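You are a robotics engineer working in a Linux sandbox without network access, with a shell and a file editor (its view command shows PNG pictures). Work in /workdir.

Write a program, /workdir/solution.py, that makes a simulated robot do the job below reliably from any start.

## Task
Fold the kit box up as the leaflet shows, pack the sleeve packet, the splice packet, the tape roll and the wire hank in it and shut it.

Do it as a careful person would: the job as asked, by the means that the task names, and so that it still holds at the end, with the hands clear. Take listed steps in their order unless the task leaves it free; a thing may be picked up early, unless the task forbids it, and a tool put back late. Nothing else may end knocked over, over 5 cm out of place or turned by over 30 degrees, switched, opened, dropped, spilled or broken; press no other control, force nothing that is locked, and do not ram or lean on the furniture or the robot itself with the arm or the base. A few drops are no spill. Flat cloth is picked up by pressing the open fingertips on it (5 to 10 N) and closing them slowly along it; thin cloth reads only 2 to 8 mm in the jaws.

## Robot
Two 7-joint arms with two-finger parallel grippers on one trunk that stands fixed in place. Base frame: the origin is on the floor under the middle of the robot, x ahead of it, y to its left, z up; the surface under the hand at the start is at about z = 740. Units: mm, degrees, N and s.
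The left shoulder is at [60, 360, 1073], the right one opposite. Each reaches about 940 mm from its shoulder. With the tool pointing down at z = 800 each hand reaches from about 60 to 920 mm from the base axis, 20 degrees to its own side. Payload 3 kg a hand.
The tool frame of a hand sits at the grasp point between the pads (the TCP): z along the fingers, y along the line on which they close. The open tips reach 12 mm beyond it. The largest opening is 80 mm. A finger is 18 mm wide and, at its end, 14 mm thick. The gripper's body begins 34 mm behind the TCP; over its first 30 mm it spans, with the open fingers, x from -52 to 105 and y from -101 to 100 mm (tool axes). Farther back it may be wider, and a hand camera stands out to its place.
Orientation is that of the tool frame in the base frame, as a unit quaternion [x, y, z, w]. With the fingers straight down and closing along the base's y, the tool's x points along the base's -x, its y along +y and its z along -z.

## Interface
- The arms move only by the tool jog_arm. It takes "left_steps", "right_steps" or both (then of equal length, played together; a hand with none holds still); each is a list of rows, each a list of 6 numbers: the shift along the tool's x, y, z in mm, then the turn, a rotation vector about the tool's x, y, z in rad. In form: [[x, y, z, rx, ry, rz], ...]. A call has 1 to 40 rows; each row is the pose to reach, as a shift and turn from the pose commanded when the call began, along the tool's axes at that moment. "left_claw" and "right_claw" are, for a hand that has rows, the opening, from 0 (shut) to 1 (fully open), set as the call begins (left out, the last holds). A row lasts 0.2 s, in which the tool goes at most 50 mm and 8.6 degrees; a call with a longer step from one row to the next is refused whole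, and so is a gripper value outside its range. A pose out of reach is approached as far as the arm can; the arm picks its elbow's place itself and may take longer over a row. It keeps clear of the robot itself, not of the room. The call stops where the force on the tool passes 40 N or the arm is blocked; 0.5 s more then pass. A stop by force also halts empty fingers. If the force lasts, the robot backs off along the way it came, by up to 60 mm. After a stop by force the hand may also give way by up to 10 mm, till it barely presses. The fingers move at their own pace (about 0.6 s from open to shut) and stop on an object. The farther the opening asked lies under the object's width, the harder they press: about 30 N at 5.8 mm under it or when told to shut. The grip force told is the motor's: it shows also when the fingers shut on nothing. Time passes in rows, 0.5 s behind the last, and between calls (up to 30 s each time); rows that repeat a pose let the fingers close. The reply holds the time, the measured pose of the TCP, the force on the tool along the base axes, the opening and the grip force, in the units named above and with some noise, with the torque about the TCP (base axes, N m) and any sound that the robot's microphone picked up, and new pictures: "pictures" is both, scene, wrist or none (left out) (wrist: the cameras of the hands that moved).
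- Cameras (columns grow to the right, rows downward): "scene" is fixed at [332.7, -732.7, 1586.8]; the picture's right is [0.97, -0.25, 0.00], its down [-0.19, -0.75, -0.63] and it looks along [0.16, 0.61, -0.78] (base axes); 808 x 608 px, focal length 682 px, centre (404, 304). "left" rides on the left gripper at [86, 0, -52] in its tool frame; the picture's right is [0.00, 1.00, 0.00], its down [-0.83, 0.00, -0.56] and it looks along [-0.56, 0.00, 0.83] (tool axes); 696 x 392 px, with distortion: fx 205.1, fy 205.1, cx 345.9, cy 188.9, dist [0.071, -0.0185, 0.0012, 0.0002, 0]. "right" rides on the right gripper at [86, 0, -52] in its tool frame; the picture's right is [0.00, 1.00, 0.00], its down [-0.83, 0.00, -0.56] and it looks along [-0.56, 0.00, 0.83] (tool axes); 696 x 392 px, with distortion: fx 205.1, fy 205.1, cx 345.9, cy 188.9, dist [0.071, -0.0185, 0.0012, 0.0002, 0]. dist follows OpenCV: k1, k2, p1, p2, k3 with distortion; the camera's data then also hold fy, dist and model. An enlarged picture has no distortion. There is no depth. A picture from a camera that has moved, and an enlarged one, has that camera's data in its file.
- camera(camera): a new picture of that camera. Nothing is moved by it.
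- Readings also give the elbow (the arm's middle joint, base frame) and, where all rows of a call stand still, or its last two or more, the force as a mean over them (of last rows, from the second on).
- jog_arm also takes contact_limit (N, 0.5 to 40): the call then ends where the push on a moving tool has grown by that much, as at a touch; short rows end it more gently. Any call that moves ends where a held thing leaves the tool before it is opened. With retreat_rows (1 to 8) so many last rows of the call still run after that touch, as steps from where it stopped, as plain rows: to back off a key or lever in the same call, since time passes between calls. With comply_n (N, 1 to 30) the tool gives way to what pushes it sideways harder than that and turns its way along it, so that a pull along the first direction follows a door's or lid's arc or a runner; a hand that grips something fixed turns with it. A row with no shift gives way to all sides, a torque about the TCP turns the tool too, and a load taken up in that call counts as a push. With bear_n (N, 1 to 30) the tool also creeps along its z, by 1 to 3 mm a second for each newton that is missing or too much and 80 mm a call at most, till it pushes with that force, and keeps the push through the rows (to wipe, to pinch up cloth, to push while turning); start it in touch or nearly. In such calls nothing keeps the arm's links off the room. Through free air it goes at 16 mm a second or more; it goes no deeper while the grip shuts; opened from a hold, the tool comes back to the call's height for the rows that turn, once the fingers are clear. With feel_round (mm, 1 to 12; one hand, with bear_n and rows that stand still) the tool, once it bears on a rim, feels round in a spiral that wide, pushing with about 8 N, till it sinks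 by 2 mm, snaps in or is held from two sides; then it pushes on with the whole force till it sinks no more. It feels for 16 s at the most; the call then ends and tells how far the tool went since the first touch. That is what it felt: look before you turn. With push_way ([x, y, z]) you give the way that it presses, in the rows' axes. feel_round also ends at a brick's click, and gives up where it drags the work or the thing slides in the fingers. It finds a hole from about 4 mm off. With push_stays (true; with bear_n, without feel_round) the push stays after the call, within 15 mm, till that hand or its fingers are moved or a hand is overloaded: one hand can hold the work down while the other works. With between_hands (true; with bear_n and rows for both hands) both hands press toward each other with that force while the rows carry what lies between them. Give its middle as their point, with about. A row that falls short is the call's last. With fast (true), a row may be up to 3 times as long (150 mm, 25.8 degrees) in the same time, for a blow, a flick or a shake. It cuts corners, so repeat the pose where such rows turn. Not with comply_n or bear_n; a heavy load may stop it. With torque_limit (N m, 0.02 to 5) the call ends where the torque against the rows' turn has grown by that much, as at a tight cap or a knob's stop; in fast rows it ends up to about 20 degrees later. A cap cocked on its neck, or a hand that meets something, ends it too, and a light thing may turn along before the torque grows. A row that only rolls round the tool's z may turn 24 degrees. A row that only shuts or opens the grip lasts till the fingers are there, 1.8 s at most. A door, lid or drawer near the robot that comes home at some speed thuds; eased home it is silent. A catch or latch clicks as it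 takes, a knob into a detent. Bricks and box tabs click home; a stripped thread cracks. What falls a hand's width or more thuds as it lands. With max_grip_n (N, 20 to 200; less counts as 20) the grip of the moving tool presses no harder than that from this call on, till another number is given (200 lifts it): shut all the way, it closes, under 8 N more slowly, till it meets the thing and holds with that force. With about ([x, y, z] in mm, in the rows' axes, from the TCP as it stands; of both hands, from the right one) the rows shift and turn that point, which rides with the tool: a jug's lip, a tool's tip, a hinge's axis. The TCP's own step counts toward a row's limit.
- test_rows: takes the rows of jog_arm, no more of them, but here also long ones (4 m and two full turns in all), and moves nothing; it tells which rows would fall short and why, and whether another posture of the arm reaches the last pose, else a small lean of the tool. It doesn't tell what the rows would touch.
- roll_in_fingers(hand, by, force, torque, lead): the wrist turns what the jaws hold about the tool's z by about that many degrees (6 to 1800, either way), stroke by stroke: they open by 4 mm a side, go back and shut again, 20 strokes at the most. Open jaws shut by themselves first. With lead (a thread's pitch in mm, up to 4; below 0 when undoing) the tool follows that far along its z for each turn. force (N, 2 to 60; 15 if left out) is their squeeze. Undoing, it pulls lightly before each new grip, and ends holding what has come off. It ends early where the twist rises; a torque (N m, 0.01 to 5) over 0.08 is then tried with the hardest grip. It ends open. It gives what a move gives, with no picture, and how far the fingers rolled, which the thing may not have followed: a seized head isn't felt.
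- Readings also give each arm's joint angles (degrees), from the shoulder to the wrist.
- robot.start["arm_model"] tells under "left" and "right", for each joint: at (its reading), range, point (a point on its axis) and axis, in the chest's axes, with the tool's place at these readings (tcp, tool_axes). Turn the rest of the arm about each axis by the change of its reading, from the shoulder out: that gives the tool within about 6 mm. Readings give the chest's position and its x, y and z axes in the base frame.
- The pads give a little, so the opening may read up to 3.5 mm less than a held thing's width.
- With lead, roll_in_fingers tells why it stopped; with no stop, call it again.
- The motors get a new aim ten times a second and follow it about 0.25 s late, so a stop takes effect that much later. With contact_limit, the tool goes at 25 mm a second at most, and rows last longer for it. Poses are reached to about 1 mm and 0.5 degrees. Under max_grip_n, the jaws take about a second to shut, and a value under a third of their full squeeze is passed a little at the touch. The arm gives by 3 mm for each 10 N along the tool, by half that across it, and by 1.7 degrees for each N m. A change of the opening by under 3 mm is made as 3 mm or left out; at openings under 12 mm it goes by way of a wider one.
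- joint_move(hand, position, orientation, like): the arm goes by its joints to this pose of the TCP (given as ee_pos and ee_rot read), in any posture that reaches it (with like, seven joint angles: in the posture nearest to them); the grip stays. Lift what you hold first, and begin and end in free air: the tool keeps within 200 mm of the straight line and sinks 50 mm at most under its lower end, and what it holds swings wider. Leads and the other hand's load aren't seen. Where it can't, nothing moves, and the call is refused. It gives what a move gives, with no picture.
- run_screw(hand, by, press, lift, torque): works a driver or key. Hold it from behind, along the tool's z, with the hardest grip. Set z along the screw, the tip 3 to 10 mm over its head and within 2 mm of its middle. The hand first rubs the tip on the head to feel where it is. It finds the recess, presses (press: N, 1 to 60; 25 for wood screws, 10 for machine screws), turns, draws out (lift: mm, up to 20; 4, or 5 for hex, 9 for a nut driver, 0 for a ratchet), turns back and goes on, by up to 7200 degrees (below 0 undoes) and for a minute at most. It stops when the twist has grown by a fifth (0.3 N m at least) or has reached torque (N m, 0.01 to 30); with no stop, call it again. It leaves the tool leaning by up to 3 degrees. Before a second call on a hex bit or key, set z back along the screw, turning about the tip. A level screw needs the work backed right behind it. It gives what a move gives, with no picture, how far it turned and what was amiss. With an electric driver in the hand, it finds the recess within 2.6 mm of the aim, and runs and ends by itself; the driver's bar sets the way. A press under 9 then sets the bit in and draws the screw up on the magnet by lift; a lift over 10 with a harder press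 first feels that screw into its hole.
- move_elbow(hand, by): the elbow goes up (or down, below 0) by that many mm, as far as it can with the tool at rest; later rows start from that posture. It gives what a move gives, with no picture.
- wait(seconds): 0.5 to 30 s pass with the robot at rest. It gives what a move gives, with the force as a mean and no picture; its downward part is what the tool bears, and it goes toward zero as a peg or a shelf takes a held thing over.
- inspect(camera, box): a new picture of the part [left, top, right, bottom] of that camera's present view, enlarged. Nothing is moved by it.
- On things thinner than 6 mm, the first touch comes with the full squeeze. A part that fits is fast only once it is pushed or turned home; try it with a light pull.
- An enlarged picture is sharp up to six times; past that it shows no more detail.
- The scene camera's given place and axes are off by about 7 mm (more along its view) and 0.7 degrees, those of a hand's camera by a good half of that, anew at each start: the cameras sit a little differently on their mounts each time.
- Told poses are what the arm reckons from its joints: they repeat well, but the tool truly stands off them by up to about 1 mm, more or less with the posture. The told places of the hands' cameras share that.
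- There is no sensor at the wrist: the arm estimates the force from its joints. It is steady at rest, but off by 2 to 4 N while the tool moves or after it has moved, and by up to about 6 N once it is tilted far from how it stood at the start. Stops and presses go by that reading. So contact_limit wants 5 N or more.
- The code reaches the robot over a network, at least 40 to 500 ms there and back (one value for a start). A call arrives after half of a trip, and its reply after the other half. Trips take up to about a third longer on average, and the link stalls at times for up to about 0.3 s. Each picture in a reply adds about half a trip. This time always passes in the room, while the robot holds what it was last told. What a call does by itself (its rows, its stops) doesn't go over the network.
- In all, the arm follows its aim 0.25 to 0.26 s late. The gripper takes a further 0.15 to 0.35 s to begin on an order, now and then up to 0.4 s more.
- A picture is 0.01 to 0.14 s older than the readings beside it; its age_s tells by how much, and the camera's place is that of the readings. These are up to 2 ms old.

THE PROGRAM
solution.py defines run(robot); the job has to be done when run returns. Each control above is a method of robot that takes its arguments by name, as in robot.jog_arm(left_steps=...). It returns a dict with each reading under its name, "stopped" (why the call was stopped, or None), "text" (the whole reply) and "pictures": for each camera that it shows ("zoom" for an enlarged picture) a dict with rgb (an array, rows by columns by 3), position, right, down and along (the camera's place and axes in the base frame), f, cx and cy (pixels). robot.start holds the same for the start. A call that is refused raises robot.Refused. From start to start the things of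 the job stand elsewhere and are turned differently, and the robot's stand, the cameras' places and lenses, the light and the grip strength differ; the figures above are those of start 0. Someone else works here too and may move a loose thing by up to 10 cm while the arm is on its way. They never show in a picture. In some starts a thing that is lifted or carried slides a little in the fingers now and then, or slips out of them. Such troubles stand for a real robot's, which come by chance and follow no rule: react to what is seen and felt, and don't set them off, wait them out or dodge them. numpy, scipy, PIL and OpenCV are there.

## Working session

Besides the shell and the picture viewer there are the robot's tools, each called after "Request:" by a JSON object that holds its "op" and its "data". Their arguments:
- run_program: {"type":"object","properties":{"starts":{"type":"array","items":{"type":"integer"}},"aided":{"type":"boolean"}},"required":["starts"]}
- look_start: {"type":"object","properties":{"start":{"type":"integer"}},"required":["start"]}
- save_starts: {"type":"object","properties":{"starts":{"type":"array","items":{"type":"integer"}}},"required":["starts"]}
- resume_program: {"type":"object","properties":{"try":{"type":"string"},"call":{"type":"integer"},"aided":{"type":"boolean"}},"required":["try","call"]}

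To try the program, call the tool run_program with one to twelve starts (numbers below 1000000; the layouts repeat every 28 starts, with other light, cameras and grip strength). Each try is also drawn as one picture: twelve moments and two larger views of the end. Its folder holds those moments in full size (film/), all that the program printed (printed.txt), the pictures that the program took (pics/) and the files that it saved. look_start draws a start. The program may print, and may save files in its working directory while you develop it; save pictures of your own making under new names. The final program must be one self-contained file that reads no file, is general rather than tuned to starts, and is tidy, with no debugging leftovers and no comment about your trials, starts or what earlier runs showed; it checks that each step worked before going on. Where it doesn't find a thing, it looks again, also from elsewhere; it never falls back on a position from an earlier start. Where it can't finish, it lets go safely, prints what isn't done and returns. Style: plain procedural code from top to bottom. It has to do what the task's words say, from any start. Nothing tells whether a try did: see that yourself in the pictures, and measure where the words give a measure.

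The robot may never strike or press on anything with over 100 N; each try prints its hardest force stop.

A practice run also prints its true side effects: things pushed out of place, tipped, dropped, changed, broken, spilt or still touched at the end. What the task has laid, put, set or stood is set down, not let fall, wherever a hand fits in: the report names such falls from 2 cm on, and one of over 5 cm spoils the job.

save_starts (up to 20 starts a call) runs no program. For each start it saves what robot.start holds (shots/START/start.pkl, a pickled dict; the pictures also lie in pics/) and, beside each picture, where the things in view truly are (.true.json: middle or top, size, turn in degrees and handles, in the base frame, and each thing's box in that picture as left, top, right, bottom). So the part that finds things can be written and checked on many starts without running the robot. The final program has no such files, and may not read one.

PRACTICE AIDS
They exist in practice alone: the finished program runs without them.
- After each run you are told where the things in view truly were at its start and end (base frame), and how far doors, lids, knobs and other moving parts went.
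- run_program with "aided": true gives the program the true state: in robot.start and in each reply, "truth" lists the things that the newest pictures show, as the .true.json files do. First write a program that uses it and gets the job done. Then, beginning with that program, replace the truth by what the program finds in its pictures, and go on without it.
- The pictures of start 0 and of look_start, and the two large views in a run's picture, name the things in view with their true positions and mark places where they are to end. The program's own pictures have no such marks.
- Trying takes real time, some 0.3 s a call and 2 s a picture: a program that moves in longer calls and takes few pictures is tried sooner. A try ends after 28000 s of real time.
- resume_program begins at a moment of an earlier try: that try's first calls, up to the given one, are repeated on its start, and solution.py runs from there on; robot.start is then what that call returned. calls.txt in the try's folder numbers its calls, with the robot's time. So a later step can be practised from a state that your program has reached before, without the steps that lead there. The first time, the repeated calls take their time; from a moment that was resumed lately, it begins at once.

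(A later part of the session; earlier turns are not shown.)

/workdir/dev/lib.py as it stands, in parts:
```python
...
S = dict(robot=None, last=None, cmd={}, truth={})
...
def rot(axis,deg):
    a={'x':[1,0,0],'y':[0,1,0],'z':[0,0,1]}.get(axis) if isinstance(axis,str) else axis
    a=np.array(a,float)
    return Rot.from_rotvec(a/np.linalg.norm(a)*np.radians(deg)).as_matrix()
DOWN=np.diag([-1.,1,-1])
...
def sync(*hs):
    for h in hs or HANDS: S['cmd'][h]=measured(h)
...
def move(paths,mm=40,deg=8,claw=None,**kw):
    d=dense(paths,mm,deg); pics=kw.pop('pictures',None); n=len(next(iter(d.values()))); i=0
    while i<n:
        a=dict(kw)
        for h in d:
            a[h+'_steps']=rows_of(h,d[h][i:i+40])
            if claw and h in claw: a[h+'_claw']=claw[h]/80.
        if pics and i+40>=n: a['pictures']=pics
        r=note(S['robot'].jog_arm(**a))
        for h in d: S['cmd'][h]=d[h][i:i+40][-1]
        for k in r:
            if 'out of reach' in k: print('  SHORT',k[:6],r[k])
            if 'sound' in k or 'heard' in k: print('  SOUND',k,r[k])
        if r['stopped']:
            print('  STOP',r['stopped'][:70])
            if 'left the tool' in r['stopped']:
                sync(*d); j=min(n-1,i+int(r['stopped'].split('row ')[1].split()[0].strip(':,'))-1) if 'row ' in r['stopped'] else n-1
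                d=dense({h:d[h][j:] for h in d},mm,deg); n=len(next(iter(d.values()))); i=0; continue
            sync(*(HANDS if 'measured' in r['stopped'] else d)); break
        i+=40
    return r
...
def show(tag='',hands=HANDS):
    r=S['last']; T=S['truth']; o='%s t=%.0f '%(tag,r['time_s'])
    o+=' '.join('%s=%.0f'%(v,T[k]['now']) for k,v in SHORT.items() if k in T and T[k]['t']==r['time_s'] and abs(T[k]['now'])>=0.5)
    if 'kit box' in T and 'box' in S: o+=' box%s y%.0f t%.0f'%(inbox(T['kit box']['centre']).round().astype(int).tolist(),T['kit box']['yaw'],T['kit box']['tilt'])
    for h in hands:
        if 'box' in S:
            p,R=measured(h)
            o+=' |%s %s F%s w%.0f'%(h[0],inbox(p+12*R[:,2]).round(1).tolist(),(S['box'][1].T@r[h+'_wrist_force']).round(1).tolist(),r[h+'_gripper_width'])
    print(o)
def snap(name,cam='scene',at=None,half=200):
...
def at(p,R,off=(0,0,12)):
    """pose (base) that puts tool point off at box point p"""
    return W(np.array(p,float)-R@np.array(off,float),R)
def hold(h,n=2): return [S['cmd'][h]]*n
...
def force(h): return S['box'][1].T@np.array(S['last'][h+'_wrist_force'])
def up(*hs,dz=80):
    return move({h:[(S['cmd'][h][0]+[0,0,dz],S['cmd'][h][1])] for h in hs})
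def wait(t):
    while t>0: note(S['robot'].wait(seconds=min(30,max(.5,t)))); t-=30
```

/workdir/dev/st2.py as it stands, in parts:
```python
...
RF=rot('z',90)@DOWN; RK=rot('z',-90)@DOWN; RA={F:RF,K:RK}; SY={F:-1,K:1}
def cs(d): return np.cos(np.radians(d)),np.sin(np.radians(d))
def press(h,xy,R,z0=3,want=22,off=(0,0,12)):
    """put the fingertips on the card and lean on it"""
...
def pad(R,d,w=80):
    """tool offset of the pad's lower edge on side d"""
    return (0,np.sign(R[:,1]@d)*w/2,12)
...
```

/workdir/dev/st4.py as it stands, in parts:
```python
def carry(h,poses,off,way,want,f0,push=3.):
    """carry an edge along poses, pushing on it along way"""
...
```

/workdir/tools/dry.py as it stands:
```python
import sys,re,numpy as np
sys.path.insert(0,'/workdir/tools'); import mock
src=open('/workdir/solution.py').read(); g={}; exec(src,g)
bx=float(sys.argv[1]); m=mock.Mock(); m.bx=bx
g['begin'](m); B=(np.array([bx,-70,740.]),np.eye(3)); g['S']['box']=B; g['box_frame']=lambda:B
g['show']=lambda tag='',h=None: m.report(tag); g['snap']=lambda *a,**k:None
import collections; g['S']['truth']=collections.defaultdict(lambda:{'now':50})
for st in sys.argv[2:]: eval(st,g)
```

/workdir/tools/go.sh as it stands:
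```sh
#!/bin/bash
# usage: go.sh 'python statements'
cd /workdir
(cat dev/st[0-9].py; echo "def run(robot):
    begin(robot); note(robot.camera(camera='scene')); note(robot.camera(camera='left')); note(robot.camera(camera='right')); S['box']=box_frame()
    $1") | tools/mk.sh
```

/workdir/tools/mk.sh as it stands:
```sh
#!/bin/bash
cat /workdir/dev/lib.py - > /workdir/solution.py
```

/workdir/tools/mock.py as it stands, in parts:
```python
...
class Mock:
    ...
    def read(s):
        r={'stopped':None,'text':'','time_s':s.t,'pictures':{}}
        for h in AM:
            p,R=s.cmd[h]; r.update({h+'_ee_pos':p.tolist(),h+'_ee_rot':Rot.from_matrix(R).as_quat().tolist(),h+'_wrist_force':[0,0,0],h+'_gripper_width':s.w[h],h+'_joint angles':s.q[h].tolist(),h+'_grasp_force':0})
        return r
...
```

Request:
{"op": "resume_program", "data": {"try": "037_start10", "call": 159, "aided": true}}

```text
start 10: the program ran to its end; ended at 367 s after 18 calls; force stops 0; side effects: none; picture: runs/039_start10/film.png
truly, at the start (base frame, mm): kit box middle [556.0, -53.0, 741.0], turned 1.0 degrees; sleeve packet middle [791.0, -521.0, 750.0], turned -171.0 degrees; kit box inside top [556.0, -52.0, 743.0], turned 1.0 degrees; splice packet middle [490.0, -382.0, 750.0], turned -66.0 degrees; tape roll middle [764.0, 256.0, 749.0], turned 157.0 degrees; wire hank middle [847.0, 332.0, 750.0], turned -176.0 degrees; kit box inner wall middle [558.0, -236.0, 741.0], turned to -0.0 degrees (shut 90.0, open 0.0); kit box wall top middle [558.0, -206.0, 741.0], turned to -0.0 degrees (shut 90.0, open 0.0); kit box front wall middle [558.0, -176.0, 741.0], turned to -0.0 degrees (shut 90.0, open 0.0); kit box lid middle [553.0, 188.0, 741.0],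 turned to 0.0 degrees (shut 90.0, open 0.0); kit box right front ear middle [676.0, -174.0, 741.0], turned to -0.0 degrees (shut 90.0, open 0.0); kit box lid flap middle [552.0, 301.0, 741.0], turned to 0.0 degrees (shut 90.0, open 0.0); kit box right lid wing middle [661.0, 193.0, 741.0], turned to 0.0 degrees (shut 90.0, open 0.0); kit box left lid wing middle [445.0, 190.0, 741.0], turned to 0.0 degrees (shut 90.0, open 0.0); kit box back wall middle [555.0, 70.0, 741.0], turned to -0.0 degrees (shut 90.0, open 0.0); kit box left front ear middle [440.0, -177.0, 741.0], turned to -0.0 degrees (shut 90.0, open 0.0)
truly, at the end (base frame, mm): kit box middle [565.0, -66.0, 742.0], turned 3.0 degrees; sleeve packet middle [791.0, -521.0, 750.0], turned -171.0 degrees; kit box inside top [565.0, -64.0, 743.0], turned 3.0 degrees; splice packet middle [490.0, -382.0, 750.0], turned -66.0 degrees; tape roll middle [764.0, 256.0, 749.0], turned 157.0 degrees; wire hank middle [847.0, 332.0, 750.0], turned -176.0 degrees; kit box wall top middle [569.0, -160.0, 795.0], turned to 78.6 degrees (shut 90.0, open 0.0); kit box inner wall middle [569.0, -156.0, 770.0], turned to 100.5 degrees (shut 90.0, open 0.0); kit box front wall middle [569.0, -163.0, 768.0], turned to 89.6 degrees (shut 90.0, open 0.0); kit box left front ear middle [507.0, -162.0, 768.0], turned to 89.6 degrees (shut 90.0, open 0.0); kit box lid middle [554.0, 175.0, 741.0], turned to 0.8 degrees (shut 90.0, open 0.0); kit box back wall middle [559.0, 57.0, 742.0], turned to -1.0 degrees (shut 90.0, open 0.0); kit box left back ear middle [498.0, 24.0, 769.0], turned to 89.9 degrees (shut 90.0, open 0.0); kit box right back ear middle [623.0, 31.0, 769.0], turned to 86.9 degrees (shut 90.0, open 0.0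); kit box left side middle [473.0, -70.0, 769.0], turned to 89.5 degrees (shut 90.0, open 0.0); kit box right side middle [656.0, -62.0, 769.0], turned to 89.3 degrees (shut 90.0, open 0.0)
truly, parts that move: kit box inner wall turns from 90 (shut) to 0 (open) degrees: -0 at the start, -0 to 109.6 on the way, 100.5 at the end; kit box wall top turns from 90 (shut) to 0 (open) degrees: -0 at the start, -0 to 96.8 on the way, 78.6 at the end; kit box front wall turns from 90 (shut) to 0 (open) degrees: -0 at the start, -0 to 89.9 on the way, 89.6 at the end; kit box lid turns from 90 (shut) to 0 (open) degrees: 0 at the start, 0 to 2.2 on the way, 0.8 at the end; kit box right front ear turns from 90 (shut) to 0 (open) degrees: -0 at the start, -0 to -0 on the way, -0 at the end; kit box lid flap turns from 90 (shut) to 0 (open) degrees: 0 at the start, 0 to 0 on the way, 0 at the end; kit box right lid wing turns from 90 (shut) to 0 (open) degrees: 0 at the start, 0 to 1.2 on the way, 1.2 at the end; kit box left lid wing turns from 90 (shut) to 0 (open) degrees: 0 at the start, 0 to 1.2 on the way, 1.2 at the end
open t=350 Lf=90 Lb=90 Rb=87 F=89 T=97 I=63 Lw=1 Rw=1 box[0, 0, 2] y3 t0 |r [-0.8, -95.9, 17.4] F[0.4, 5.8, 0.2] w40
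push1 t=351 Lf=90 Lb=90 Rb=87 F=89 T=97 I=63 Lw=1 Rw=1 box[1, -2, 2] y3 t0 |r [-1.0, -97.3, 17.1] F[0.7, 8.1, -1.0] w41
push2 t=352 Lf=90 Lb=90 Rb=87 F=89 T=96 I=64 Lw=1 Rw=1 box[1, -3, 2] y2 t0 |r [-0.9, -99.2, 17.3] F[1.0, 11.2, -1.1] w41
push3 t=353 Lf=90 Lb=90 Rb=87 F=89 T=96 I=64 B=-1 Lid=1 Lw=1 Rw=1 box[0, -4, 2] y2 t0 |r [-1.1, -101.0, 17.4] F[1.4, 14.4, -2.3] w42
push4 t=354 Lf=90 Lb=90 Rb=87 F=89 T=95 I=65 B=-1 Lid=1 Lw=1 Rw=1 box[0, -5, 2] y2 t0 |r [-1.7, -102.2, 17.6] F[1.3, 16.3, -2.3] w42
push5 t=355 Lf=90 Lb=90 Rb=87 F=89 T=94 I=66 B=-1 Lid=1 Lw=1 Rw=1 box[0, -7, 2] y2 t0 |r [-1.8, -104.1, 18.0] F[0.2, 19.3, -4.6] w42
push6 t=357 Lf=90 Lb=90 Rb=87 F=89 T=93 I=69 B=-1 Lid=1 Lw=1 Rw=1 box[1, -9, 3] y2 t0 |r [-1.5, -106.3, 18.4] F[0.6, 19.6, -3.9] w42
push7 t=358 Lf=90 Lb=90 Rb=87 F=89 T=84 I=82 B=-2 Lid=2 Lw=1 Rw=1 box[0, -10, 3] y2 t0 |r [-1.7, -110.4, 18.6] F[-1.3, 18.5, -2.2] w42
push8 t=359 Lf=90 Lb=90 Rb=87 F=89 T=78 I=91 B=-2 Lid=2 Lw=1 Rw=1 box[0, -11, 3] y2 t0 |r [-1.6, -113.4, 19.0] F[-0.3, 19.4, -1.4] w42
push9 t=360 Lf=90 Lb=90 Rb=87 F=89 T=73 I=99 B=-2 Lid=2 Lw=1 Rw=1 box[0, -11, 3] y2 t0 |r [-1.6, -116.7, 18.8] F[0.3, 20.0, -1.0] w42
push10 t=361 Lf=90 Lb=90 Rb=87 F=90 T=70 I=107 B=-2 Lid=2 Lw=1 Rw=1 box[0, -12, 3] y2 t0 |r [-1.6, -120.2, 18.7] F[0.8, 17.1, -0.9] w42
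push11 t=362 Lf=90 Lb=90 Rb=87 F=90 T=70 I=110 B=-2 Lid=2 Lw=1 Rw=1 box[0, -13, 3] y2 t0 |r [-1.4, -123.1, 18.2] F[0.3, 19.1, -2.4] w42
['stopped', 'text', 'time_s', 'truth', 'pictures']
4 t=366 Ls=90 Rs=89 Lf=90 Lb=90 Rb=87 F=90 T=79 I=100 B=-1 Lid=1 box[0, -10, 2] y3 t0 |l [-1.2, 176.5, 76.8] F[-0.0, 1.4, 1.2] w80 |r [-0.7, -91.8, 84.0] F[-0.0, -0.3, -1.4] w40
```

```bash
cd /workdir
tail -4 runs/039*/calls.txt
python - <<'E'
s=open('dev/lib.py').read()
s=s.replace("            if 'sound' in k or 'heard' in k: print('  SOUND',k,r[k])\n","        for l in r['text'].split('\\n'):\n            if any(x in l for x in ('click','thud','sound','micro')): print('  SOUND',l[:90])\n")
open('dev/lib.py','w').write(s)
E
cat > dev/st9.py <<'E'
def test():
    Rl=lambda a:rot('x',a)@DOWN
    for k in range(4):
        w=S['last'][F+'_gripper_width']; y=-98.1+w; lead=lambda w:(0,w/2,12); w2=w+10
        move({F:[at((0,y,16),Rl(-8),lead(w2))]*3},claw={F:w2},mm=4,deg=4,max_grip_n=200); show('open',[F])
        move({F:[at((0,y,16),Rl(-8),lead(w+5))]*4},claw={F:0}); show('shut',[F])
        move({F:[at((0,-93,16),Rl(3))]*2},deg=1,mm=1); show('rolled',[F])
        if S['last'][F+'_gripper_width']<11: break
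    p,R=S['cmd'][F]
    move({F:hold(F,4)+[(p+[0,0,70],R)]},claw={F:30},mm=15); up(K); sync(); show('4'); snap('r',cam='right')
E
tools/go.sh 'test()'
```

```text
174 362.4 s jog_arm
175 365.3 s jog_arm
176 366.5 s jog_arm
177 366.7 s camera
```

Request:
{"op": "resume_program", "data": {"try": "037_start10", "call": 159, "aided": true}}

```text
start 10: the program ran to its end; ended at 359 s after 9 calls; force stops 0; side effects: none; picture: runs/040_start10/film.png
truly, at the start (base frame, mm): kit box middle [556.0, -53.0, 741.0], turned 1.0 degrees; sleeve packet middle [791.0, -521.0, 750.0], turned -171.0 degrees; kit box inside top [556.0, -52.0, 743.0], turned 1.0 degrees; splice packet middle [490.0, -382.0, 750.0], turned -66.0 degrees; tape roll middle [764.0, 256.0, 749.0], turned 157.0 degrees; wire hank middle [847.0, 332.0, 750.0], turned -176.0 degrees; kit box inner wall middle [558.0, -236.0, 741.0], turned to -0.0 degrees (shut 90.0, open 0.0); kit box wall top middle [558.0, -206.0, 741.0], turned to -0.0 degrees (shut 90.0, open 0.0); kit box front wall middle [558.0, -176.0, 741.0], turned to -0.0 degrees (shut 90.0, open 0.0); kit box lid middle [553.0, 188.0, 741.0], turned to 0.0 degrees (shut 90.0, open 0.0); kit box right front ear middle [676.0, -174.0, 741.0], turned to -0.0 degrees (shut 90.0, open 0.0); kit box lid flap middle [552.0, 301.0, 741.0], turned to 0.0 degrees (shut 90.0, open 0.0); kit box right lid wing middle [661.0, 193.0, 741.0], turned to 0.0 degrees (shut 90.0, open 0.0); kit box left lid wing middle [445.0, 190.0, 741.0], turned to 0.0 degrees (shut 90.0, open 0.0); kit box back wall middle [555.0, 70.0, 741.0], turned to -0.0 degrees (shut 90.0, open 0.0); kit box left front ear middle [440.0, -177.0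, 741.0], turned to -0.0 degrees (shut 90.0, open 0.0)
truly, at the end (base frame, mm): kit box middle [564.0, -55.0, 742.0], turned 3.0 degrees; sleeve packet middle [791.0, -521.0, 750.0], turned -171.0 degrees; kit box inside top [564.0, -53.0, 743.0], turned 3.0 degrees; splice packet middle [490.0, -382.0, 750.0], turned -66.0 degrees; tape roll middle [764.0, 256.0, 749.0], turned 157.0 degrees; wire hank middle [847.0, 332.0, 750.0], turned -176.0 degrees; kit box wall top middle [569.0, -149.0, 796.0], turned to 69.6 degrees (shut 90.0, open 0.0); kit box inner wall middle [568.0, -145.0, 771.0], turned to 108.8 degrees (shut 90.0, open 0.0); kit box front wall middle [569.0, -152.0, 768.0], turned to 89.8 degrees (shut 90.0, open 0.0); kit box left front ear middle [506.0, -152.0, 769.0], turned to 89.6 degrees (shut 90.0, open 0.0); kit box back wall middle [558.0, 68.0, 742.0], turned to -1.1 degrees (shut 90.0, open 0.0); kit box lid middle [552.0, 186.0, 741.0], turned to 0.9 degrees (shut 90.0, open 0.0); kit box left back ear middle [497.0, 35.0, 770.0], turned to 89.8 degrees (shut 90.0, open 0.0); kit box right back ear middle [622.0, 43.0, 770.0], turned to 86.8 degrees (shut 90.0, open 0.0); kit box left side middle [472.0, -60.0, 769.0], turned to 88.3 degrees (shut 90.0, open 0.0); kit box right side middle [656.0, -51.0, 769.0], turned to 88.3 degrees (shut 90.0, open 0.0)
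truly, parts that move: kit box inner wall turns from 90 (shut) to 0 (open) degrees: -0 at the start, -0 to 109.3 on the way, 108.8 at the end; kit box wall top turns from 90 (shut) to 0 (open) degrees: -0 at the start, -0 to 97.1 on the way, 69.6 at the end; kit box front wall turns from 90 (shut) to 0 (open) degrees: -0 at the start, -0 to 90.5 on the way, 89.8 at the end; kit box lid turns from 90 (shut) to 0 (open) degrees: 0 at the start, 0 to 2.8 on the way, 0.9 at the end; kit box right front ear turns from 90 (shut) to 0 (open) degrees: -0 at the start, -0 to -0 on the way, -0 at the end; kit box lid flap turns from 90 (shut) to 0 (open) degrees: 0 at the start, 0 to 0 on the way, 0 at the end; kit box right lid wing turns from 90 (shut) to 0 (open) degrees: 0 at the start, 0 to 1.2 on the way, 1.2 at the end; kit box left lid wing turns from 90 (shut) to 0 (open) degrees: 0 at the start, 0 to 1.2 on the way, 1.2 at the end
open t=350 Ls=90 Lf=90 Lb=90 Rb=87 F=89 T=97 I=62 Lw=1 box[0, 0, 2] y3 t0 |r [-0.6, -89.7, 16.6] F[-0.9, 4.0, 6.8] w32
shut t=351 Lf=90 Lb=90 Rb=87 F=90 T=72 I=108 Lw=1 Rw=1 box[1, 1, 1] y3 t0 |r [0.6, -94.2, 16.2] F[0.4, -11.0, 7.3] w11
rolled t=354 Lf=90 Lb=90 Rb=87 F=90 T=71 I=109 B=-4 Lid=3 Lw=1 Rw=1 box[1, 1, 3] y3 t1 |r [0.6, -92.7, 15.7] F[2.6, 3.5, 9.4] w9
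4 t=359 Ls=88 Rs=88 Lf=90 Lb=90 Rb=87 F=90 T=70 I=109 B=-1 Lid=1 box[0, 1, 2] y3 t0 |l [-0.6, 176.5, 76.9] F[0.5, 0.3, 0.7] w80 |r [-0.2, -94.8, 79.9] F[-0.0, -0.9, -0.2] w30
```

```bash
cd /workdir
tail -7 runs/040*/calls.txt | head -4
cat > dev/st9.py <<'E'
def test():
    Rl=lambda a:rot('x',a)@DOWN; lead=(0,12,12)
    move({F:[at((0,-88.4-10,16),Rl(-3),lead)]*3},claw={F:24},mm=4); show('pull',[F])
    move({F:[at((0,-88.4-10,9),Rl(-3),lead)]*2},mm=2); show('down',[F])
    move({F:[at((0,-82,16),DOWN,lead),at((0,-82,75),DOWN,lead)]},mm=10); show('out',[F])
    move({F:hold(F,4)},claw={F:0}); press(F,(0,-100),DOWN,z0=56,want=22); show('top',[F]); print(S['last']['text'][:200])
    up(F,K); sync(); show('4'); snap('r',cam='right')
E
tools/go.sh 'test()'
```

```text
162 347.7 s camera
163 349.6 s jog_arm
164 351.2 s jog_arm
165 354.3 s jog_arm
```

Request:
{"op": "resume_program", "data": {"try": "040_start10", "call": 165, "aided": true}}

```text
start 10: the program ran to its end; ended at 370 s after 12 calls; force stops 0; side effects: none; picture: runs/041_start10/film.png
truly, at the start (base frame, mm): kit box middle [556.0, -53.0, 741.0], turned 1.0 degrees; sleeve packet middle [791.0, -521.0, 750.0], turned -171.0 degrees; kit box inside top [556.0, -52.0, 743.0], turned 1.0 degrees; splice packet middle [490.0, -382.0, 750.0], turned -66.0 degrees; tape roll middle [764.0, 256.0, 749.0], turned 157.0 degrees; wire hank middle [847.0, 332.0, 750.0], turned -176.0 degrees; kit box inner wall middle [558.0, -236.0, 741.0], turned to -0.0 degrees (shut 90.0, open 0.0); kit box wall top middle [558.0, -206.0, 741.0], turned to -0.0 degrees (shut 90.0, open 0.0); kit box front wall middle [558.0, -176.0, 741.0], turned to -0.0 degrees (shut 90.0, open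 0.0); kit box lid middle [553.0, 188.0, 741.0], turned to 0.0 degrees (shut 90.0, open 0.0); kit box right front ear middle [676.0, -174.0, 741.0], turned to -0.0 degrees (shut 90.0, open 0.0); kit box lid flap middle [552.0, 301.0, 741.0], turned to 0.0 degrees (shut 90.0, open 0.0); kit box right lid wing middle [661.0, 193.0, 741.0], turned to 0.0 degrees (shut 90.0, open 0.0); kit box left lid wing middle [445.0, 190.0, 741.0], turned to 0.0 degrees (shut 90.0, open 0.0); kit box back wall middle [555.0, 70.0, 741.0], turned to -0.0 degrees (shut 90.0, open 0.0); kit box left front ear middle [440.0, -177.0, 741.0], turned to -0.0 degrees (shut 90.0, open 0.0)
truly, at the end (base frame, mm): kit box middle [565.0, -60.0, 742.0], turned 3.0 degrees; sleeve packet middle [791.0, -521.0, 750.0], turned -171.0 degrees; kit box inside top [565.0, -58.0, 743.0], turned 3.0 degrees; splice packet middle [490.0, -382.0, 750.0], turned -66.0 degrees; tape roll middle [764.0, 256.0, 749.0], turned 157.0 degrees; wire hank middle [847.0, 332.0, 750.0], turned -176.0 degrees; kit box wall top middle [570.0, -153.0, 795.0], turned to 81.5 degrees (shut 90.0, open 0.0); kit box lid middle [554.0, 181.0, 741.0], turned to 0.2 degrees (shut 90.0, open 0.0); kit box back wall middle [559.0, 63.0, 742.0], turned to -0.2 degrees (shut 90.0, open 0.0); kit box inner wall middle [569.0, -150.0, 769.0], turned to 97.6 degrees (shut 90.0, open 0.0); kit box front wall middle [570.0, -157.0, 768.0], turned to 89.5 degrees (shut 90.0, open 0.0); kit box left back ear middle [498.0, 30.0, 769.0], turned to 89.8 degrees (shut 90.0, open 0.0); kit box left front ear middle [507.0, -156.0, 769.0], turned to 89.6 degrees (shut 90.0, open 0.0); kit box right back ear middle [623.0, 38.0, 769.0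], turned to 86.8 degrees (shut 90.0, open 0.0); kit box left lid wing middle [446.0, 179.0, 742.0], turned to 1.2 degrees (shut 90.0, open 0.0); kit box right lid wing middle [661.0, 190.0, 742.0], turned to 1.2 degrees (shut 90.0, open 0.0)
truly, parts that move: kit box inner wall turns from 90 (shut) to 0 (open) degrees: -0 at the start, -0 to 109.3 on the way, 97.6 at the end; kit box wall top turns from 90 (shut) to 0 (open) degrees: -0 at the start, -0 to 97.1 on the way, 81.5 at the end; kit box front wall turns from 90 (shut) to 0 (open) degrees: -0 at the start, -0 to 90.5 on the way, 89.5 at the end; kit box lid turns from 90 (shut) to 0 (open) degrees: 0 at the start, 0 to 2.8 on the way, 0.2 at the end; kit box right front ear turns from 90 (shut) to 0 (open) degrees: -0 at the start, -0 to -0 on the way, -0 at the end; kit box lid flap turns from 90 (shut) to 0 (open) degrees: 0 at the start, 0 to 0 on the way, 0 at the end; kit box right lid wing turns from 90 (shut) to 0 (open) degrees: 0 at the start, 0 to 1.2 on the way, 1.2 at the end; kit box left lid wing turns from 90 (shut) to 0 (open) degrees: 0 at the start, 0 to 1.2 on the way, 1.2 at the end
pull t=358 Lf=90 Lb=90 Rb=87 F=90 T=78 I=102 B=-1 Lid=1 Lw=1 Rw=1 box[0, -4, 2] y3 t0 |r [-1.6, -106.5, 12.1] F[0.0, 13.4, 1.8] w26
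  SOUND heard: click, click
down t=359 Lf=90 Lb=90 Rb=87 F=90 T=81 I=100 B=-1 Lid=1 Lw=1 Rw=1 box[0, -4, 2] y3 t0 |r [-1.1, -106.1, 11.6] F[-6.3, 11.7, 17.7] w26
out t=362 Lf=90 Lb=90 Rb=87 F=90 T=81 I=98 Lw=1 Rw=1 box[0, -4, 2] y3 t0 |r [-1.1, -97.6, 68.9] F[-0.4, -1.7, -3.3] w24
press 1 22 top t=368 Lf=90 Lb=90 Rb=87 F=90 T=82 I=98 Lw=1 Rw=1 box[0, -4, 2] y3 t0 |r [-0.9, -101.7, 56.6] F[-10.2, -2.0, 30.3] w0
time_s: 368.4
left_ee_pos: [556.1, 118.6, 756.8]
left_ee_rot: [0.684, 0.719, -0.084, 0.089]
left_wrist_force: [1.4, -5.3, 15.9]
left_torque: [-0.39, 0.3, 0.17]
left_gripper_width: 80.0
left_grasp_forc
4 t=370 Lf=90 Lb=90 Rb=87 F=90 T=82 I=98 Lw=1 Rw=1 box[0, -5, 2] y3 t0 |l [-2.2, 174.4, 76.6] F[-0.5, 0.9, -0.4] w80 |r [-0.7, -103.8, 124.1] F[1.6, -1.2, -0.8] w0
```

```bash
cd /workdir
tail -3 runs/041*/calls.txt
cat > dev/st9.py <<'E'
def edge_pt(s,y,ph,x0,L,z0=.2):
    c,n=cs(ph); return np.array([s*(x0+L*c+1.5*n),y,z0+L*n+1.5-1.5*c])
def face_pt(s,y,ph,x0,r):
    c,n=cs(ph); return np.array([s*(x0+r*c+1.5*n),y,1.5+r*n-1.5*c])
def wing(s,want,x0=87,L=45,y=283):
    Rl=lambda a:rot('y',a*s)@RF; R=Rl(2.4); off=pad(R,[s,0,0]); e=x0+L
    move({F:[at((s*(e+7),y,z),R,off) for z in (70,6,6)]},mm=25,claw={F:80}); sync(F); f0=force(F)
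    move({F:[at((s*(e+5),y,.2),R,off)]},mm=1.5)
    push=3.
    for ph,a in ((0,2.4),(0,2.4),(2.5,9),(6,18),(11,22),(17,22),(25,22),(35,22)):
        move({F:[at(edge_pt(s,y,ph,x0,L)-[s*push,0,0],Rl(a),off)]},mm=2 if ph==0 else 5,deg=3)
        f=s*(force(F)-f0)[0]; push+=np.clip((want-f)*.7,-2,3); show('%d f%.0f'%(ph,f),[])
    move({F:[at(face_pt(s,y,p,x0,r),Rl(a),off) for p,r,a in ((45,L-6,22),(58,L-8,22),(72,L-9,20),(90,L-9,18))]},mm=5); show('90',[])
    move({F:[at(face_pt(s,y,p,x0,L-9),Rl(18),off) for p in (105,120,135,147,156)]},mm=5); show('top',[F]); wait(5)
    move({F:[at(face_pt(s,y,p,x0,L-9),Rl(18),off) for p in (135,110,85,65)]+[at((s*115,y,75),Rl(10),off)]},mm=10); show('rest',[])
def test():
    Ro=rot('x',-14)@RK
    move({K:[at((0,352,70),Ro)],F:[at((0,150,120),RF)]},claw={F:80}); press(K,(0,352),Ro,want=22)
    wing(1,7); wing(-1,7); up(K); sync()
E
sed -i "s/ and abs(T\[k\]\['now'\])>=0.5)/ and abs(T[k]['now']-S.setdefault('seen',{}).get(k,0))>=0.5 and not S['seen'].update({k:T[k]['now']}))/" dev/lib.py
tools/go.sh 'test()'; python tools/dry.py 556 'test()'
```

```text
175 368.4 s jog_arm
176 369.7 s jog_arm
177 370.0 s camera
press 4 0 0 f0: g1 l5/l5@10.0 low5 ERR39 X146 | 0 f0: g2 l5/l5@11.1 low5 ERR32 X142 | 2 f0: g2 l5/l5@12.0 low5 ERR46 X139 | 6 f0: g5 l5/l5@13.0 low5 ERR69 X132 | 11 f0: g11 l5/l5@14.0 low5 ERR79 X120 | 17 f0: g14 l5/l5@15.1 low5 ERR77 X114 | 25 f0: g14 l5/l5@16.0 low5 ERR73 X109 | 35 f0: g13 l5/body@17.1 low5 ERR68 X104 | 90: g4 l5/l5@18.10 low5 ERR77 X105 | top: g2 l5/l5@19.9 low5 ERR40 X91 | rest: g2 l5/l5@20.0 low5 ERR55 X98 | 0 f-0: g1 l5/l6@21.6 low5 ERR13 X85 | 0 f-0: g1 l5/l7@24.1 low5 X85 | 2 f-0: g1 l5/l6@25.0 low5 X85 | 6 f-0: g1 l5/l6@26.2 low5 X85 | 11 f-0: g1 l5/l7@27.0 low5 X85 | 17 f-0: g1 l5/l7@28.1 low5 X85 |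 25 f-0: g1 l5/l6@29.1 low5 X85 | 35 f-0: g1 l5/l7@30.1 low5 X85 | 90: g1 l5/l7@31.10 low5 X85 | top: g1 l5/l7@32.0 low5 X85 | rest: g1 l5/body@33.11 low5 X85 | 
```

```bash
cd /workdir; cat > dev/st9.py <<'E'
def edge_pt(s,y,ph,x0,L,z0=.2):
    c,n=cs(ph); return np.array([s*(x0+L*c+1.5*n),y,z0+L*n+1.5-1.5*c])
def face_pt(s,y,ph,x0,r):
    c,n=cs(ph); return np.array([s*(x0+r*c+1.5*n),y,1.5+r*n-1.5*c])
def wing(h,s,want,y,x0=87,L=45):
    Rl=lambda a:rot('y',a*s)@RA[h]; R=Rl(2.4); off=pad(R,[s,0,0]); e=x0+L
    move({h:[at((s*(e+7),y,z),R,off) for z in (75,6,6)]},mm=25,claw={h:80}); sync(h); f0=force(h)
    move({h:[at((s*(e+5),y,.2),R,off)]},mm=1.5)
    push=3.
    for ph,a in ((0,2.4),(0,2.4),(2.5,9),(6,18),(11,22),(17,22),(25,22),(35,22)):
        move({h:[at(edge_pt(s,y,ph,x0,L)-[s*push,0,0],Rl(a),off)]},mm=2 if ph==0 else 5,deg=3)
        f=s*(force(h)-f0)[0]
        if f: push+=np.clip((want-f)*.7,-2,3); show('%d f%.0f'%(ph,f),[])
    show('35',[])
    move({h:[at(face_pt(s,y,p,x0,r),Rl(a),off) for p,r,a in ((45,L-6,22),(58,L-8,22),(72,L-9,20),(90,L-9,18))]},mm=5); show('90',[])
    move({h:[at(face_pt(s,y,p,x0,L-9),Rl(18),off) for p in (105,120,135,147,156)]},mm=5); show('top',[h]); wait(5)
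    move({h:[at(face_pt(s,y,p,x0,L-9),Rl(18),off) for p in (135,110,85,65)]+[at((s*115,y,75),Rl(10),off)]},mm=10); show('rest',[])
def test(lean=8,yf=200,yk=295):
    Ro=rot('x',lean)@RF
    move({F:[at((-14,yf,70),Ro)],K:[at((0,340,120),RK)]},claw={F:80}); press(F,(-14,yf),Ro,want=22)
    wing(K,1,7,yk); up(F,dz=25); sync(); move({K:[at((80,345,80),RK),at((-80,345,80),RK)]}); press(F,(14,yf),Ro,want=22); wing(K,-1,7,yk); up(F); sync()
E
sed -i "s/B=(np.array(\[bx,-70,740.\])/B=(np.array([bx,float(__import__('os').environ.get('BY',-70)),740.])/" tools/dry.py
tools/go.sh 'test()'; for by in -60 -130; do for bx in 565 420; do echo; echo $by $bx; BY=$by python tools/dry.py $bx 'test()'; done; done
```

```text
-60 565
press 4 0 35: g2 l5/l7@12.0 low17 X184 | 90: g3 l5/l7@18.8 low17 X162 | top: g1 l5/l7@19.6 low17 X116 | rest: g2 l5/l7@20.3 low17 X131 | press 4 0 35: g4 l5/l7@21.0 low17 lim10l6 X112 | 90: g30  low17 lim13l6 X98 | top: g21  low17 X98 | rest: g26  low17 X98 | 
-60 420
press 4 0 35: g1 l5/l7@10.0 low17 lim12l4 X184 | 90: g3 l5/l7@18.8 low17 X162 | top: g1 l5/l7@19.6 low17 X116 | rest: g3 l5/l7@20.0 low17 X131 | press 4 0 35: g2 l5/l7@21.0 low17 ERR56 lim2l4 X112 | 90: g30  low17 lim13l4 X98 | top: g21  low17 X98 | rest: g26  low17 ERR10 lim2l4 X98 | 
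-130 565
press 4 0 35: g3 l5/l7@10.3 low17 X184 | 90: g8 l5/l7@18.8 low17 X162 | top: g3 l5/l7@19.6 low17 X116 | rest: g3 l5/l7@20.0 low17 X131 | press 4 0 35: g9 l5/l7@21.0 low17 X112 | 90: g27  low17 X98 | top: g21  low17 X98 | rest: g26  low17 X98 | 
-130 420
press 4 0 35: g8 l5/l7@10.3 low17 X184 | 90: g11 l5/l7@18.8 low17 X162 | top: g3 l5/l7@19.9 low17 X116 | rest: g5 l5/l7@20.0 low17 X131 | press 4 0 35: g12 l5/l7@21.0 low17 ERR5 lim2l4 X112 | 90: g29  low17 ERR2 lim2l4 X98 | top: g21  low17 lim6l4 X98 | rest: g26  low17 lim4l4 X98 | 
```

```bash
cd /workdir; python - <<'E'
s=open('dev/st9.py').read()
s=s[:s.index('def test')]+'''def test(want=7):
    Ro=rot('x',12)@RF
    move({F:[at((-8,172,70),Ro)],K:[at((0,340,120),RK)]},claw={F:80}); press(F,(-8,172),Ro,want=24)
    wing(K,1,want,295); up(F,dz=70); sync()
    Ro=rot('x',-12)@RK
    move({K:[at((60,352,90),Ro),at((0,352,70),Ro)]}); press(K,(0,352),Ro,want=24); wing(F,-1,want,222); up(K); sync()
'''
open('dev/st9.py','w').write(s)
s=open('tools/dry.py').read()
s=s.replace("for st in","g['press']=lambda h,xy,R,z0=3,**k: g['move']({h:[g['at']((*xy,z0+2),R)]})\nfor st in")
open('tools/dry.py','w').write(s)
E
tools/go.sh 'test()'; for by in 0 -60 -130; do for bx in 565 430; do echo; echo -n $by $bx' '; BY=$by python tools/dry.py $bx 'test()'; done; done
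```

```text
0 565 35: g17 l5/l7@5.0 low29 X184 | 90: g29  low30 X162 | top: g21  low30 X116 | rest: g22  low30 X131 | 35: g2 l5/l7@21.0 low29 X112 | 90: g3 l5/l7@29.0 low30 X71 | top: g1 l5/l6@30.3 low30 X71 | rest: g2 l5/l7@31.11 low30 X71 | 
0 430 35: g17 l5/l7@4.4 low29 lim12l4 X184 | 90: g29  low30 X162 | top: g22  low30 X116 | rest: g22  low30 X131 | 35: g2 l5/l7@19.3 low29 X112 | 90: g2 l5/l7@29.8 low30 X71 | top: g1 l5/l6@30.9 low30 X71 | rest: g1 l5/l6@31.0 low30 X71 | 
-60 565 35: g26  low29 X184 | 90: g36  low30 X162 | top: g28  low30 X116 | rest: g30  low30 X131 | 35: g1 l5/l7@20.4 low29 X112 | 90: g2 l5/l7@29.8 low30 X71 | top: g2 l5/l7@30.0 low30 X71 | rest: g2 l5/l7@31.0 low30 X71 | 
-60 430 35: g30  low29 lim14l4 X184 | 90: g38  low30 X162 | top: g30  low30 X116 | rest: g31  low30 X131 | 35: g2 l5/l7@28.1 low29 X112 | 90: g2 l5/l6@29.8 low30 X71 | top: g1 l5/l7@30.3 low30 X71 | rest: g1 l5/l6@31.0 low30 X71 | 
-130 565 35: g36  low29 X184 | 90: g45  low30 X162 | top: g37  low30 X116 | rest: g39  low30 X131 | 35: g12 l5/l7@22.0 low29 X112 | 90: g12 l5/l7@29.8 low30 X71 | top: g11 l5/l7@30.9 low30 X71 | rest: g12 l5/l7@31.3 low30 X71 | 
-130 430 35: g44  low29 X184 | 90: g48  low30 X162 | top: g37  low30 X116 | rest: g40  low30 X131 | 35: g0 l5/l6@23.0 low29 X112 | 90: g1 l5/l7@29.0 low30 X71 | top: g0 l5/l6@30.6 low30 X71 | rest: g1 l5/l7@31.3 low30 X71 | 
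```

Request:
{"op": "resume_program", "data": {"try": "041_start10", "call": 176, "aided": true}}

```text
start 10: the program ran to its end; ended at 451 s after 43 calls; force stops 0; side effects: none; picture: runs/042_start10/film.png
truly, at the start (base frame, mm): kit box middle [556.0, -53.0, 741.0], turned 1.0 degrees; sleeve packet middle [791.0, -521.0, 750.0], turned -171.0 degrees; kit box inside top [556.0, -52.0, 743.0], turned 1.0 degrees; splice packet middle [490.0, -382.0, 750.0], turned -66.0 degrees; tape roll middle [764.0, 256.0, 749.0], turned 157.0 degrees; wire hank middle [847.0, 332.0, 750.0], turned -176.0 degrees; kit box inner wall middle [558.0, -236.0, 741.0], turned to -0.0 degrees (shut 90.0, open 0.0); kit box wall top middle [558.0, -206.0, 741.0], turned to -0.0 degrees (shut 90.0, open 0.0); kit box front wall middle [558.0, -176.0, 741.0], turned to -0.0 degrees (shut 90.0, open 0.0); kit box lid middle [553.0, 188.0, 741.0], turned to 0.0 degrees (shut 90.0, open 0.0); kit box right front ear middle [676.0, -174.0, 741.0], turned to -0.0 degrees (shut 90.0, open 0.0); kit box lid flap middle [552.0, 301.0, 741.0], turned to 0.0 degrees (shut 90.0, open 0.0); kit box right lid wing middle [661.0, 193.0, 741.0], turned to 0.0 degrees (shut 90.0, open 0.0); kit box left lid wing middle [445.0, 190.0, 741.0], turned to 0.0 degrees (shut 90.0, open 0.0); kit box back wall middle [555.0, 70.0, 741.0], turned to -0.0 degrees (shut 90.0, open 0.0); kit box left front ear middle [440.0, -177.0, 741.0], turned to -0.0 degrees (shut 90.0, open 0.0)
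truly, at the end (base frame, mm): kit box middle [571.0, -59.0, 742.0], turned 4.0 degrees; sleeve packet middle [791.0, -521.0, 750.0], turned -171.0 degrees; kit box inside top [571.0, -57.0, 743.0], turned 4.0 degrees; splice packet middle [490.0, -382.0, 750.0], turned -66.0 degrees; tape roll middle [764.0, 256.0, 749.0], turned 157.0 degrees; wire hank middle [847.0, 332.0, 750.0], turned -176.0 degrees; kit box lid flap middle [549.0, 295.0, 741.0], turned to 0.0 degrees (shut 90.0, open 0.0); kit box left lid wing middle [448.0, 179.0, 742.0], turned to 1.3 degrees (shut 90.0, open 0.0); kit box lid middle [556.0, 182.0, 742.0], turned to -0.1 degrees (shut 90.0, open 0.0); kit box left back ear middle [502.0, 30.0, 769.0], turned to 89.8 degrees (shut 90.0, open 0.0); kit box right lid wing middle [663.0, 192.0, 742.0], turned to 0.7 degrees (shut 90.0, open 0.0); kit box back wall middle [563.0, 64.0, 742.0], turned to 0.1 degrees (shut 90.0, open 0.0); kit box right back ear middle [627.0, 40.0, 769.0], turned to 86.8 degrees (shut 90.0, open 0.0); kit box left side middle [479.0, -65.0, 768.0], turned to 88.8 degrees (shut 90.0, open 0.0); kit box right side middle [663.0, -53.0, 768.0], turned to 88.8 degrees (shut 90.0, open 0.0); kit box left front ear middle [514.0, -156.0, 769.0], turned to 89.6 degrees (shut 90.0, open 0.0)
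truly, parts that move: kit box inner wall turns from 90 (shut) to 0 (open) degrees: -0 at the start, -0 to 109.3 on the way, 97.6 at the end; kit box wall top turns from 90 (shut) to 0 (open) degrees: -0 at the start, -0 to 81.5 on the way, 81.5 at the end; kit box front wall turns from 90 (shut) to 0 (open) degrees: -0 at the start, -0 to 89.9 on the way, 89.5 at the end; kit box lid turns from 90 (shut) to 0 (open) degrees: 0 at the start, -1.3 to 2.8 on the way, -0.1 at the end; kit box right front ear turns from 90 (shut) to 0 (open) degrees: -0 at the start, -0 to 89.6 on the way, 89.6 at the end; kit box lid flap turns from 90 (shut) to 0 (open) degrees: 0 at the start, 0 to 0.7 on the way, 0 at the end; kit box right lid wing turns from 90 (shut) to 0 (open) degrees: 0 at the start, 0 to 4.5 on the way, 0.7 at the end; kit box left lid wing turns from 90 (shut) to 0 (open) degrees: 0 at the start, 0 to 2 on the way, 1.3 at the end
press 3 23 0 f13 t=389 Ls=89 Rs=89 Lb=90 Rb=87 I=98 Lw=1 Rw=1 box[2, 1, 2] y3 t0
0 f8 t=390  box[2, 1, 2] y3 t0
2 f6 t=391 Rw=3 box[2, 1, 2] y3 t0
6 f5 t=392 Rw=4 box[2, 1, 2] y3 t0
11 f0 t=394 Rw=1 box[2, 2, 2] y3 t0
17 f3 t=396  box[2, 2, 2] y3 t0
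25 f2 t=397  box[2, 2, 2] y3 t0
35 f3 t=398  box[2, 2, 2] y3 t0
35 t=398  box[2, 2, 2] y3 t0
90 t=400  box[2, 2, 2] y3 t0
top t=403  box[2, 2, 2] y3 t0 |l [17.9, 294.5, 29.5] F[0.7, 0.7, 0.8] w80
rest t=412  box[2, 2, 2] y3 t0
press 1 23 0 f9 t=429 Lf=90 box[2, 1, 2] y3 t0
0 f7 t=430  box[2, 1, 2] y3 t0
2 f3 t=432 Lid=-1 box[2, 1, 2] y3 t0
6 f5 t=433 Lid=-1 Lw=2 Fl=1 box[6, 1, 2] y3 t1
11 f2 t=434 Lid=-0 Lw=1 Fl=0 box[6, 1, 2] y4 t0
17 f2 t=435  box[6, 1, 2] y4 t0
25 f3 t=436  box[6, 1, 2] y4 t0
35 f2 t=438  box[6, 1, 2] y4 t0
35 t=438  box[6, 1, 2] y4 t0
90 t=440  box[6, 1, 2] y4 t0
  SHORT right  row 1 (row 1: the arm would meet the other arm; short by 5.0 mm and 0.0 degrees)
top t=441  box[6, 1, 2] y4 t0 |r [-50.0, 221.6, 50.2] F[-0.4, -0.1, 0.2] w80
rest t=450  box[6, 1, 2] y4 t0
```

```bash
cd /workdir
cat > dev/st6.py <<'E'
def grip_front():
    Rf=rot('x',0)@DOWN
    move({F:[at((0,-93.3,z),Rf) for z in (90,30)]},claw={F:40},mm=25)
    move({F:hold(F,1)},claw={F:0},max_grip_n=200)
    move({F:[at((0,-93.3,25.5),Rf)]},mm=1.5); show('front',[F])
def lid_pt(ph,r):
    c,n=cs(ph); return np.array([0,96.6+r*c+1.5*n,.2+r*n-min(ph/20,1)*1.5*c])
def stage6():
    off=(0,-14.5,12); Rl=lambda a:rot('x',-a)@DOWN; P=lambda *pra:[at(lid_pt(p,r),Rl(a),off) for p,r,a in pra]
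    move({K:[at((0,385,80),DOWN,off)]},claw={K:0}); grip_front()
    move({K:[at((0,385,6),DOWN,off)]*2},mm=20); sync(K); f0=force(K)
    move({K:[at((0,383,.2),DOWN,off)]},mm=1.5)
    d=carry(K,[(lid_pt(p,280.4),Rl(a)) for p,a in ((0,0),(1.5,0),(5,0),(10,5))],off,[0,-1,0],5.5,f0); show('10',[K])
    if d is None: return
    move({K:P((18,277-d,25),(27,275-d,45))},mm=8,deg=4); show('27',[K])
    move({K:P((38,269,50),(50,266,45),(62,266,35),(74,266,25),(86,266,15),(98,265,10))},mm=15); show('90',[K]); wait(4)
    move({K:P((80,266,20),(62,268,35),(45,272,35),(42,300,30))},mm=20); show('rest',[])
    return True
def twist_wing(s,B=50,top=102):
    L=rot('x',B-90); o=np.array([0,96.6,1.5])
    def pose(a,u=200):
        T=L@rot('z',-s*a); R=T@rot('y',10*s)@(DOWN if s<0 else rot('z',-180)@DOWN)
        return at(o+L@[s*87,0,u]+T@[s*36,0,0],R)
    move({K:[at(o+L@[s*60,0,310],L@RK),pose(0,300)]},claw={K:70}); move({K:[pose(0)]},mm=20)
    move({K:hold(K,1)},claw={K:0},max_grip_n=200); show('pinch',[K])
    move({K:[pose(a) for a in np.linspace(0,top,8)]},deg=7.5); show('top',[K,F]); wait(3)
    move({K:[pose(a) for a in (85,70,58)]})
    move({K:hold(K,4)+[pose(58,310)]},claw={K:30},mm=20); show('rest',[])
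def flap(B=50):
    def pose(b,a,r=20):
        return at(np.array([0,96.6,1.5])+rot('x',b)@[0,236,0]+rot('x',b+a)@[0,r,0],rot('x',b+a-90)@DOWN)
    move({K:[pose(B,0,75)]},claw={K:70}); move({K:[pose(B,0)]},mm=20)
    move({K:hold(K,1)},claw={K:0}); show('pinch',[K])
    move({K:[pose(B*(1-t)+t,100*t) for t in np.linspace(0,1,8)]},mm=12); show('flat',[K,F])
    move({F:hold(F,4)+[at((0,-93,100),DOWN)]},claw={F:40},mm=15); sync(F)
    Ro=rot('x',12)@RF
    move({F:[at((0,60,130),Ro),at((0,168,100),Ro),at((0,168,40),Ro)]},claw={F:80}); press(F,(0,168),Ro,want=24)
    move({K:[pose(1,a) for a in (85,70,58)]}); move({K:hold(K,4)+[pose(1,58,80)]},claw={K:30},mm=15); show('rest',[])
def face_pt(s,y,ph,x0,r):
    c,n=cs(ph); return np.array([s*(x0+r*c+1.5*n),y,1.5+r*n-1.5*c])
def over_wing(s,top=156,y=285):
    Rl=lambda a:rot('y',a*s)@RK; off=pad(RK,[s,0,0]); P=lambda *pa:[at(face_pt(s,y,p,87,36),Rl(a),off) for p,a in pa]
    move({K:[at((s*130,y,z),Rl(10),off) for z in (75,26)]},claw={K:80},mm=25)
    move({K:P((50,10),(65,10),(80,10),(95,12),(110,15),(125,18),(140,18),(top,18))},mm=5); show('top',[K]); wait(5)
    move({K:P((135,18),(110,15),(85,10),(65,10))+[at((s*110,y,75),Rl(10),off)]},mm=10); show('rest',[])
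def stage7():
    twist_wing(1); twist_wing(-1); flap(); over_wing(1); over_wing(-1); up(K); move({F:[at((0,160,30),rot('x',12)@RF),at((0,120,110),rot('x',12)@RF)]},mm=8); sync(); show('7',[])
E
rm dev/st9.py
tools/go.sh 'stage6() and stage7()';  sed -i "s/^for st in/g['carry']=lambda h,poses,off,*a,**k: g['move']({h:[g['at'](p,R,off) for p,R in poses]}) and 0\nfor st in/" tools/dry.py; for by in -60 -130; do for bx in 565 490; do echo; echo -n $by $bx' '; BY=$by python tools/dry.py $bx 'stage6()' 'stage7()' | sed 's/g80  //g; s/low[0-9]* //g'; done; done
```

```text
-60 565 front: X0 | 10: X17 | 27: X0 | 90: g36  X0 | rest: g54  X0 | pinch: lim12l7 X128 | top: ERR28 lim2l2 X128 | rest: ERR22 lim2l2 X85 | pinch: lim8l7 X21 | top: lim10l4 X0 | rest: X0 | pinch: X0 | flat: X3 | rest: g11 l7/black@28.15 X71 | top: g29  X159 | rest: g29  X120 | top: g29  X79 | rest: g31  X71 | 7: g66  X71 | 
-60 490 front: X0 | 10: X17 | 27: X0 | 90: g36  X0 | rest: g54  X0 | pinch: lim3l7 X128 | top: ERR17 lim2l2 X128 | rest: ERR12 lim2l2 X85 | pinch: ERR86 lim2l4 X21 | top: ERR31 lim2l4 X0 | rest: lim3l4 X0 | pinch: lim7l4 X0 | flat: X3 | rest: g11 l7/black@28.15 X71 | top: g29  X159 | rest: g31  X120 | top: g29  lim9l4 X79 | rest: g31  lim12l4 X71 | 7: g75  lim9l4 X71 | 
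-130 565 front: X0 | 10: X17 | 27: X0 | 90: g36  X0 | rest: g54  X0 | pinch: X128 | top: ERR20 lim2l2 X128 | rest: ERR15 lim2l2 X85 | pinch: lim7l7 X21 | top: lim15l4 X0 | rest: X0 | pinch: X0 | flat: X3 | rest: g11 l7/black@28.15 X71 | top: g29  X159 | rest: g31  X120 | top: g29  X79 | rest: g31  X71 | 7: g51  X71 | 
-130 490 front: X0 | 10: X17 | 27: X0 | 90: g36  X0 | rest: g54  X0 | pinch: lim9l7 X128 | top: ERR8 lim2l7 X128 | rest: ERR4 lim2l2 X85 | pinch: ERR50 lim2l4 X21 | top: lim3l4 X0 | rest: lim7l4 X0 | pinch: lim9l4 X0 | flat: X3 | rest: g11 l7/black@28.15 X71 | top: g29  X159 | rest: g31  X120 | top: g29  lim15l4 X79 | rest: g31  X71 | 7: g55  lim15l4 X71 | 
```

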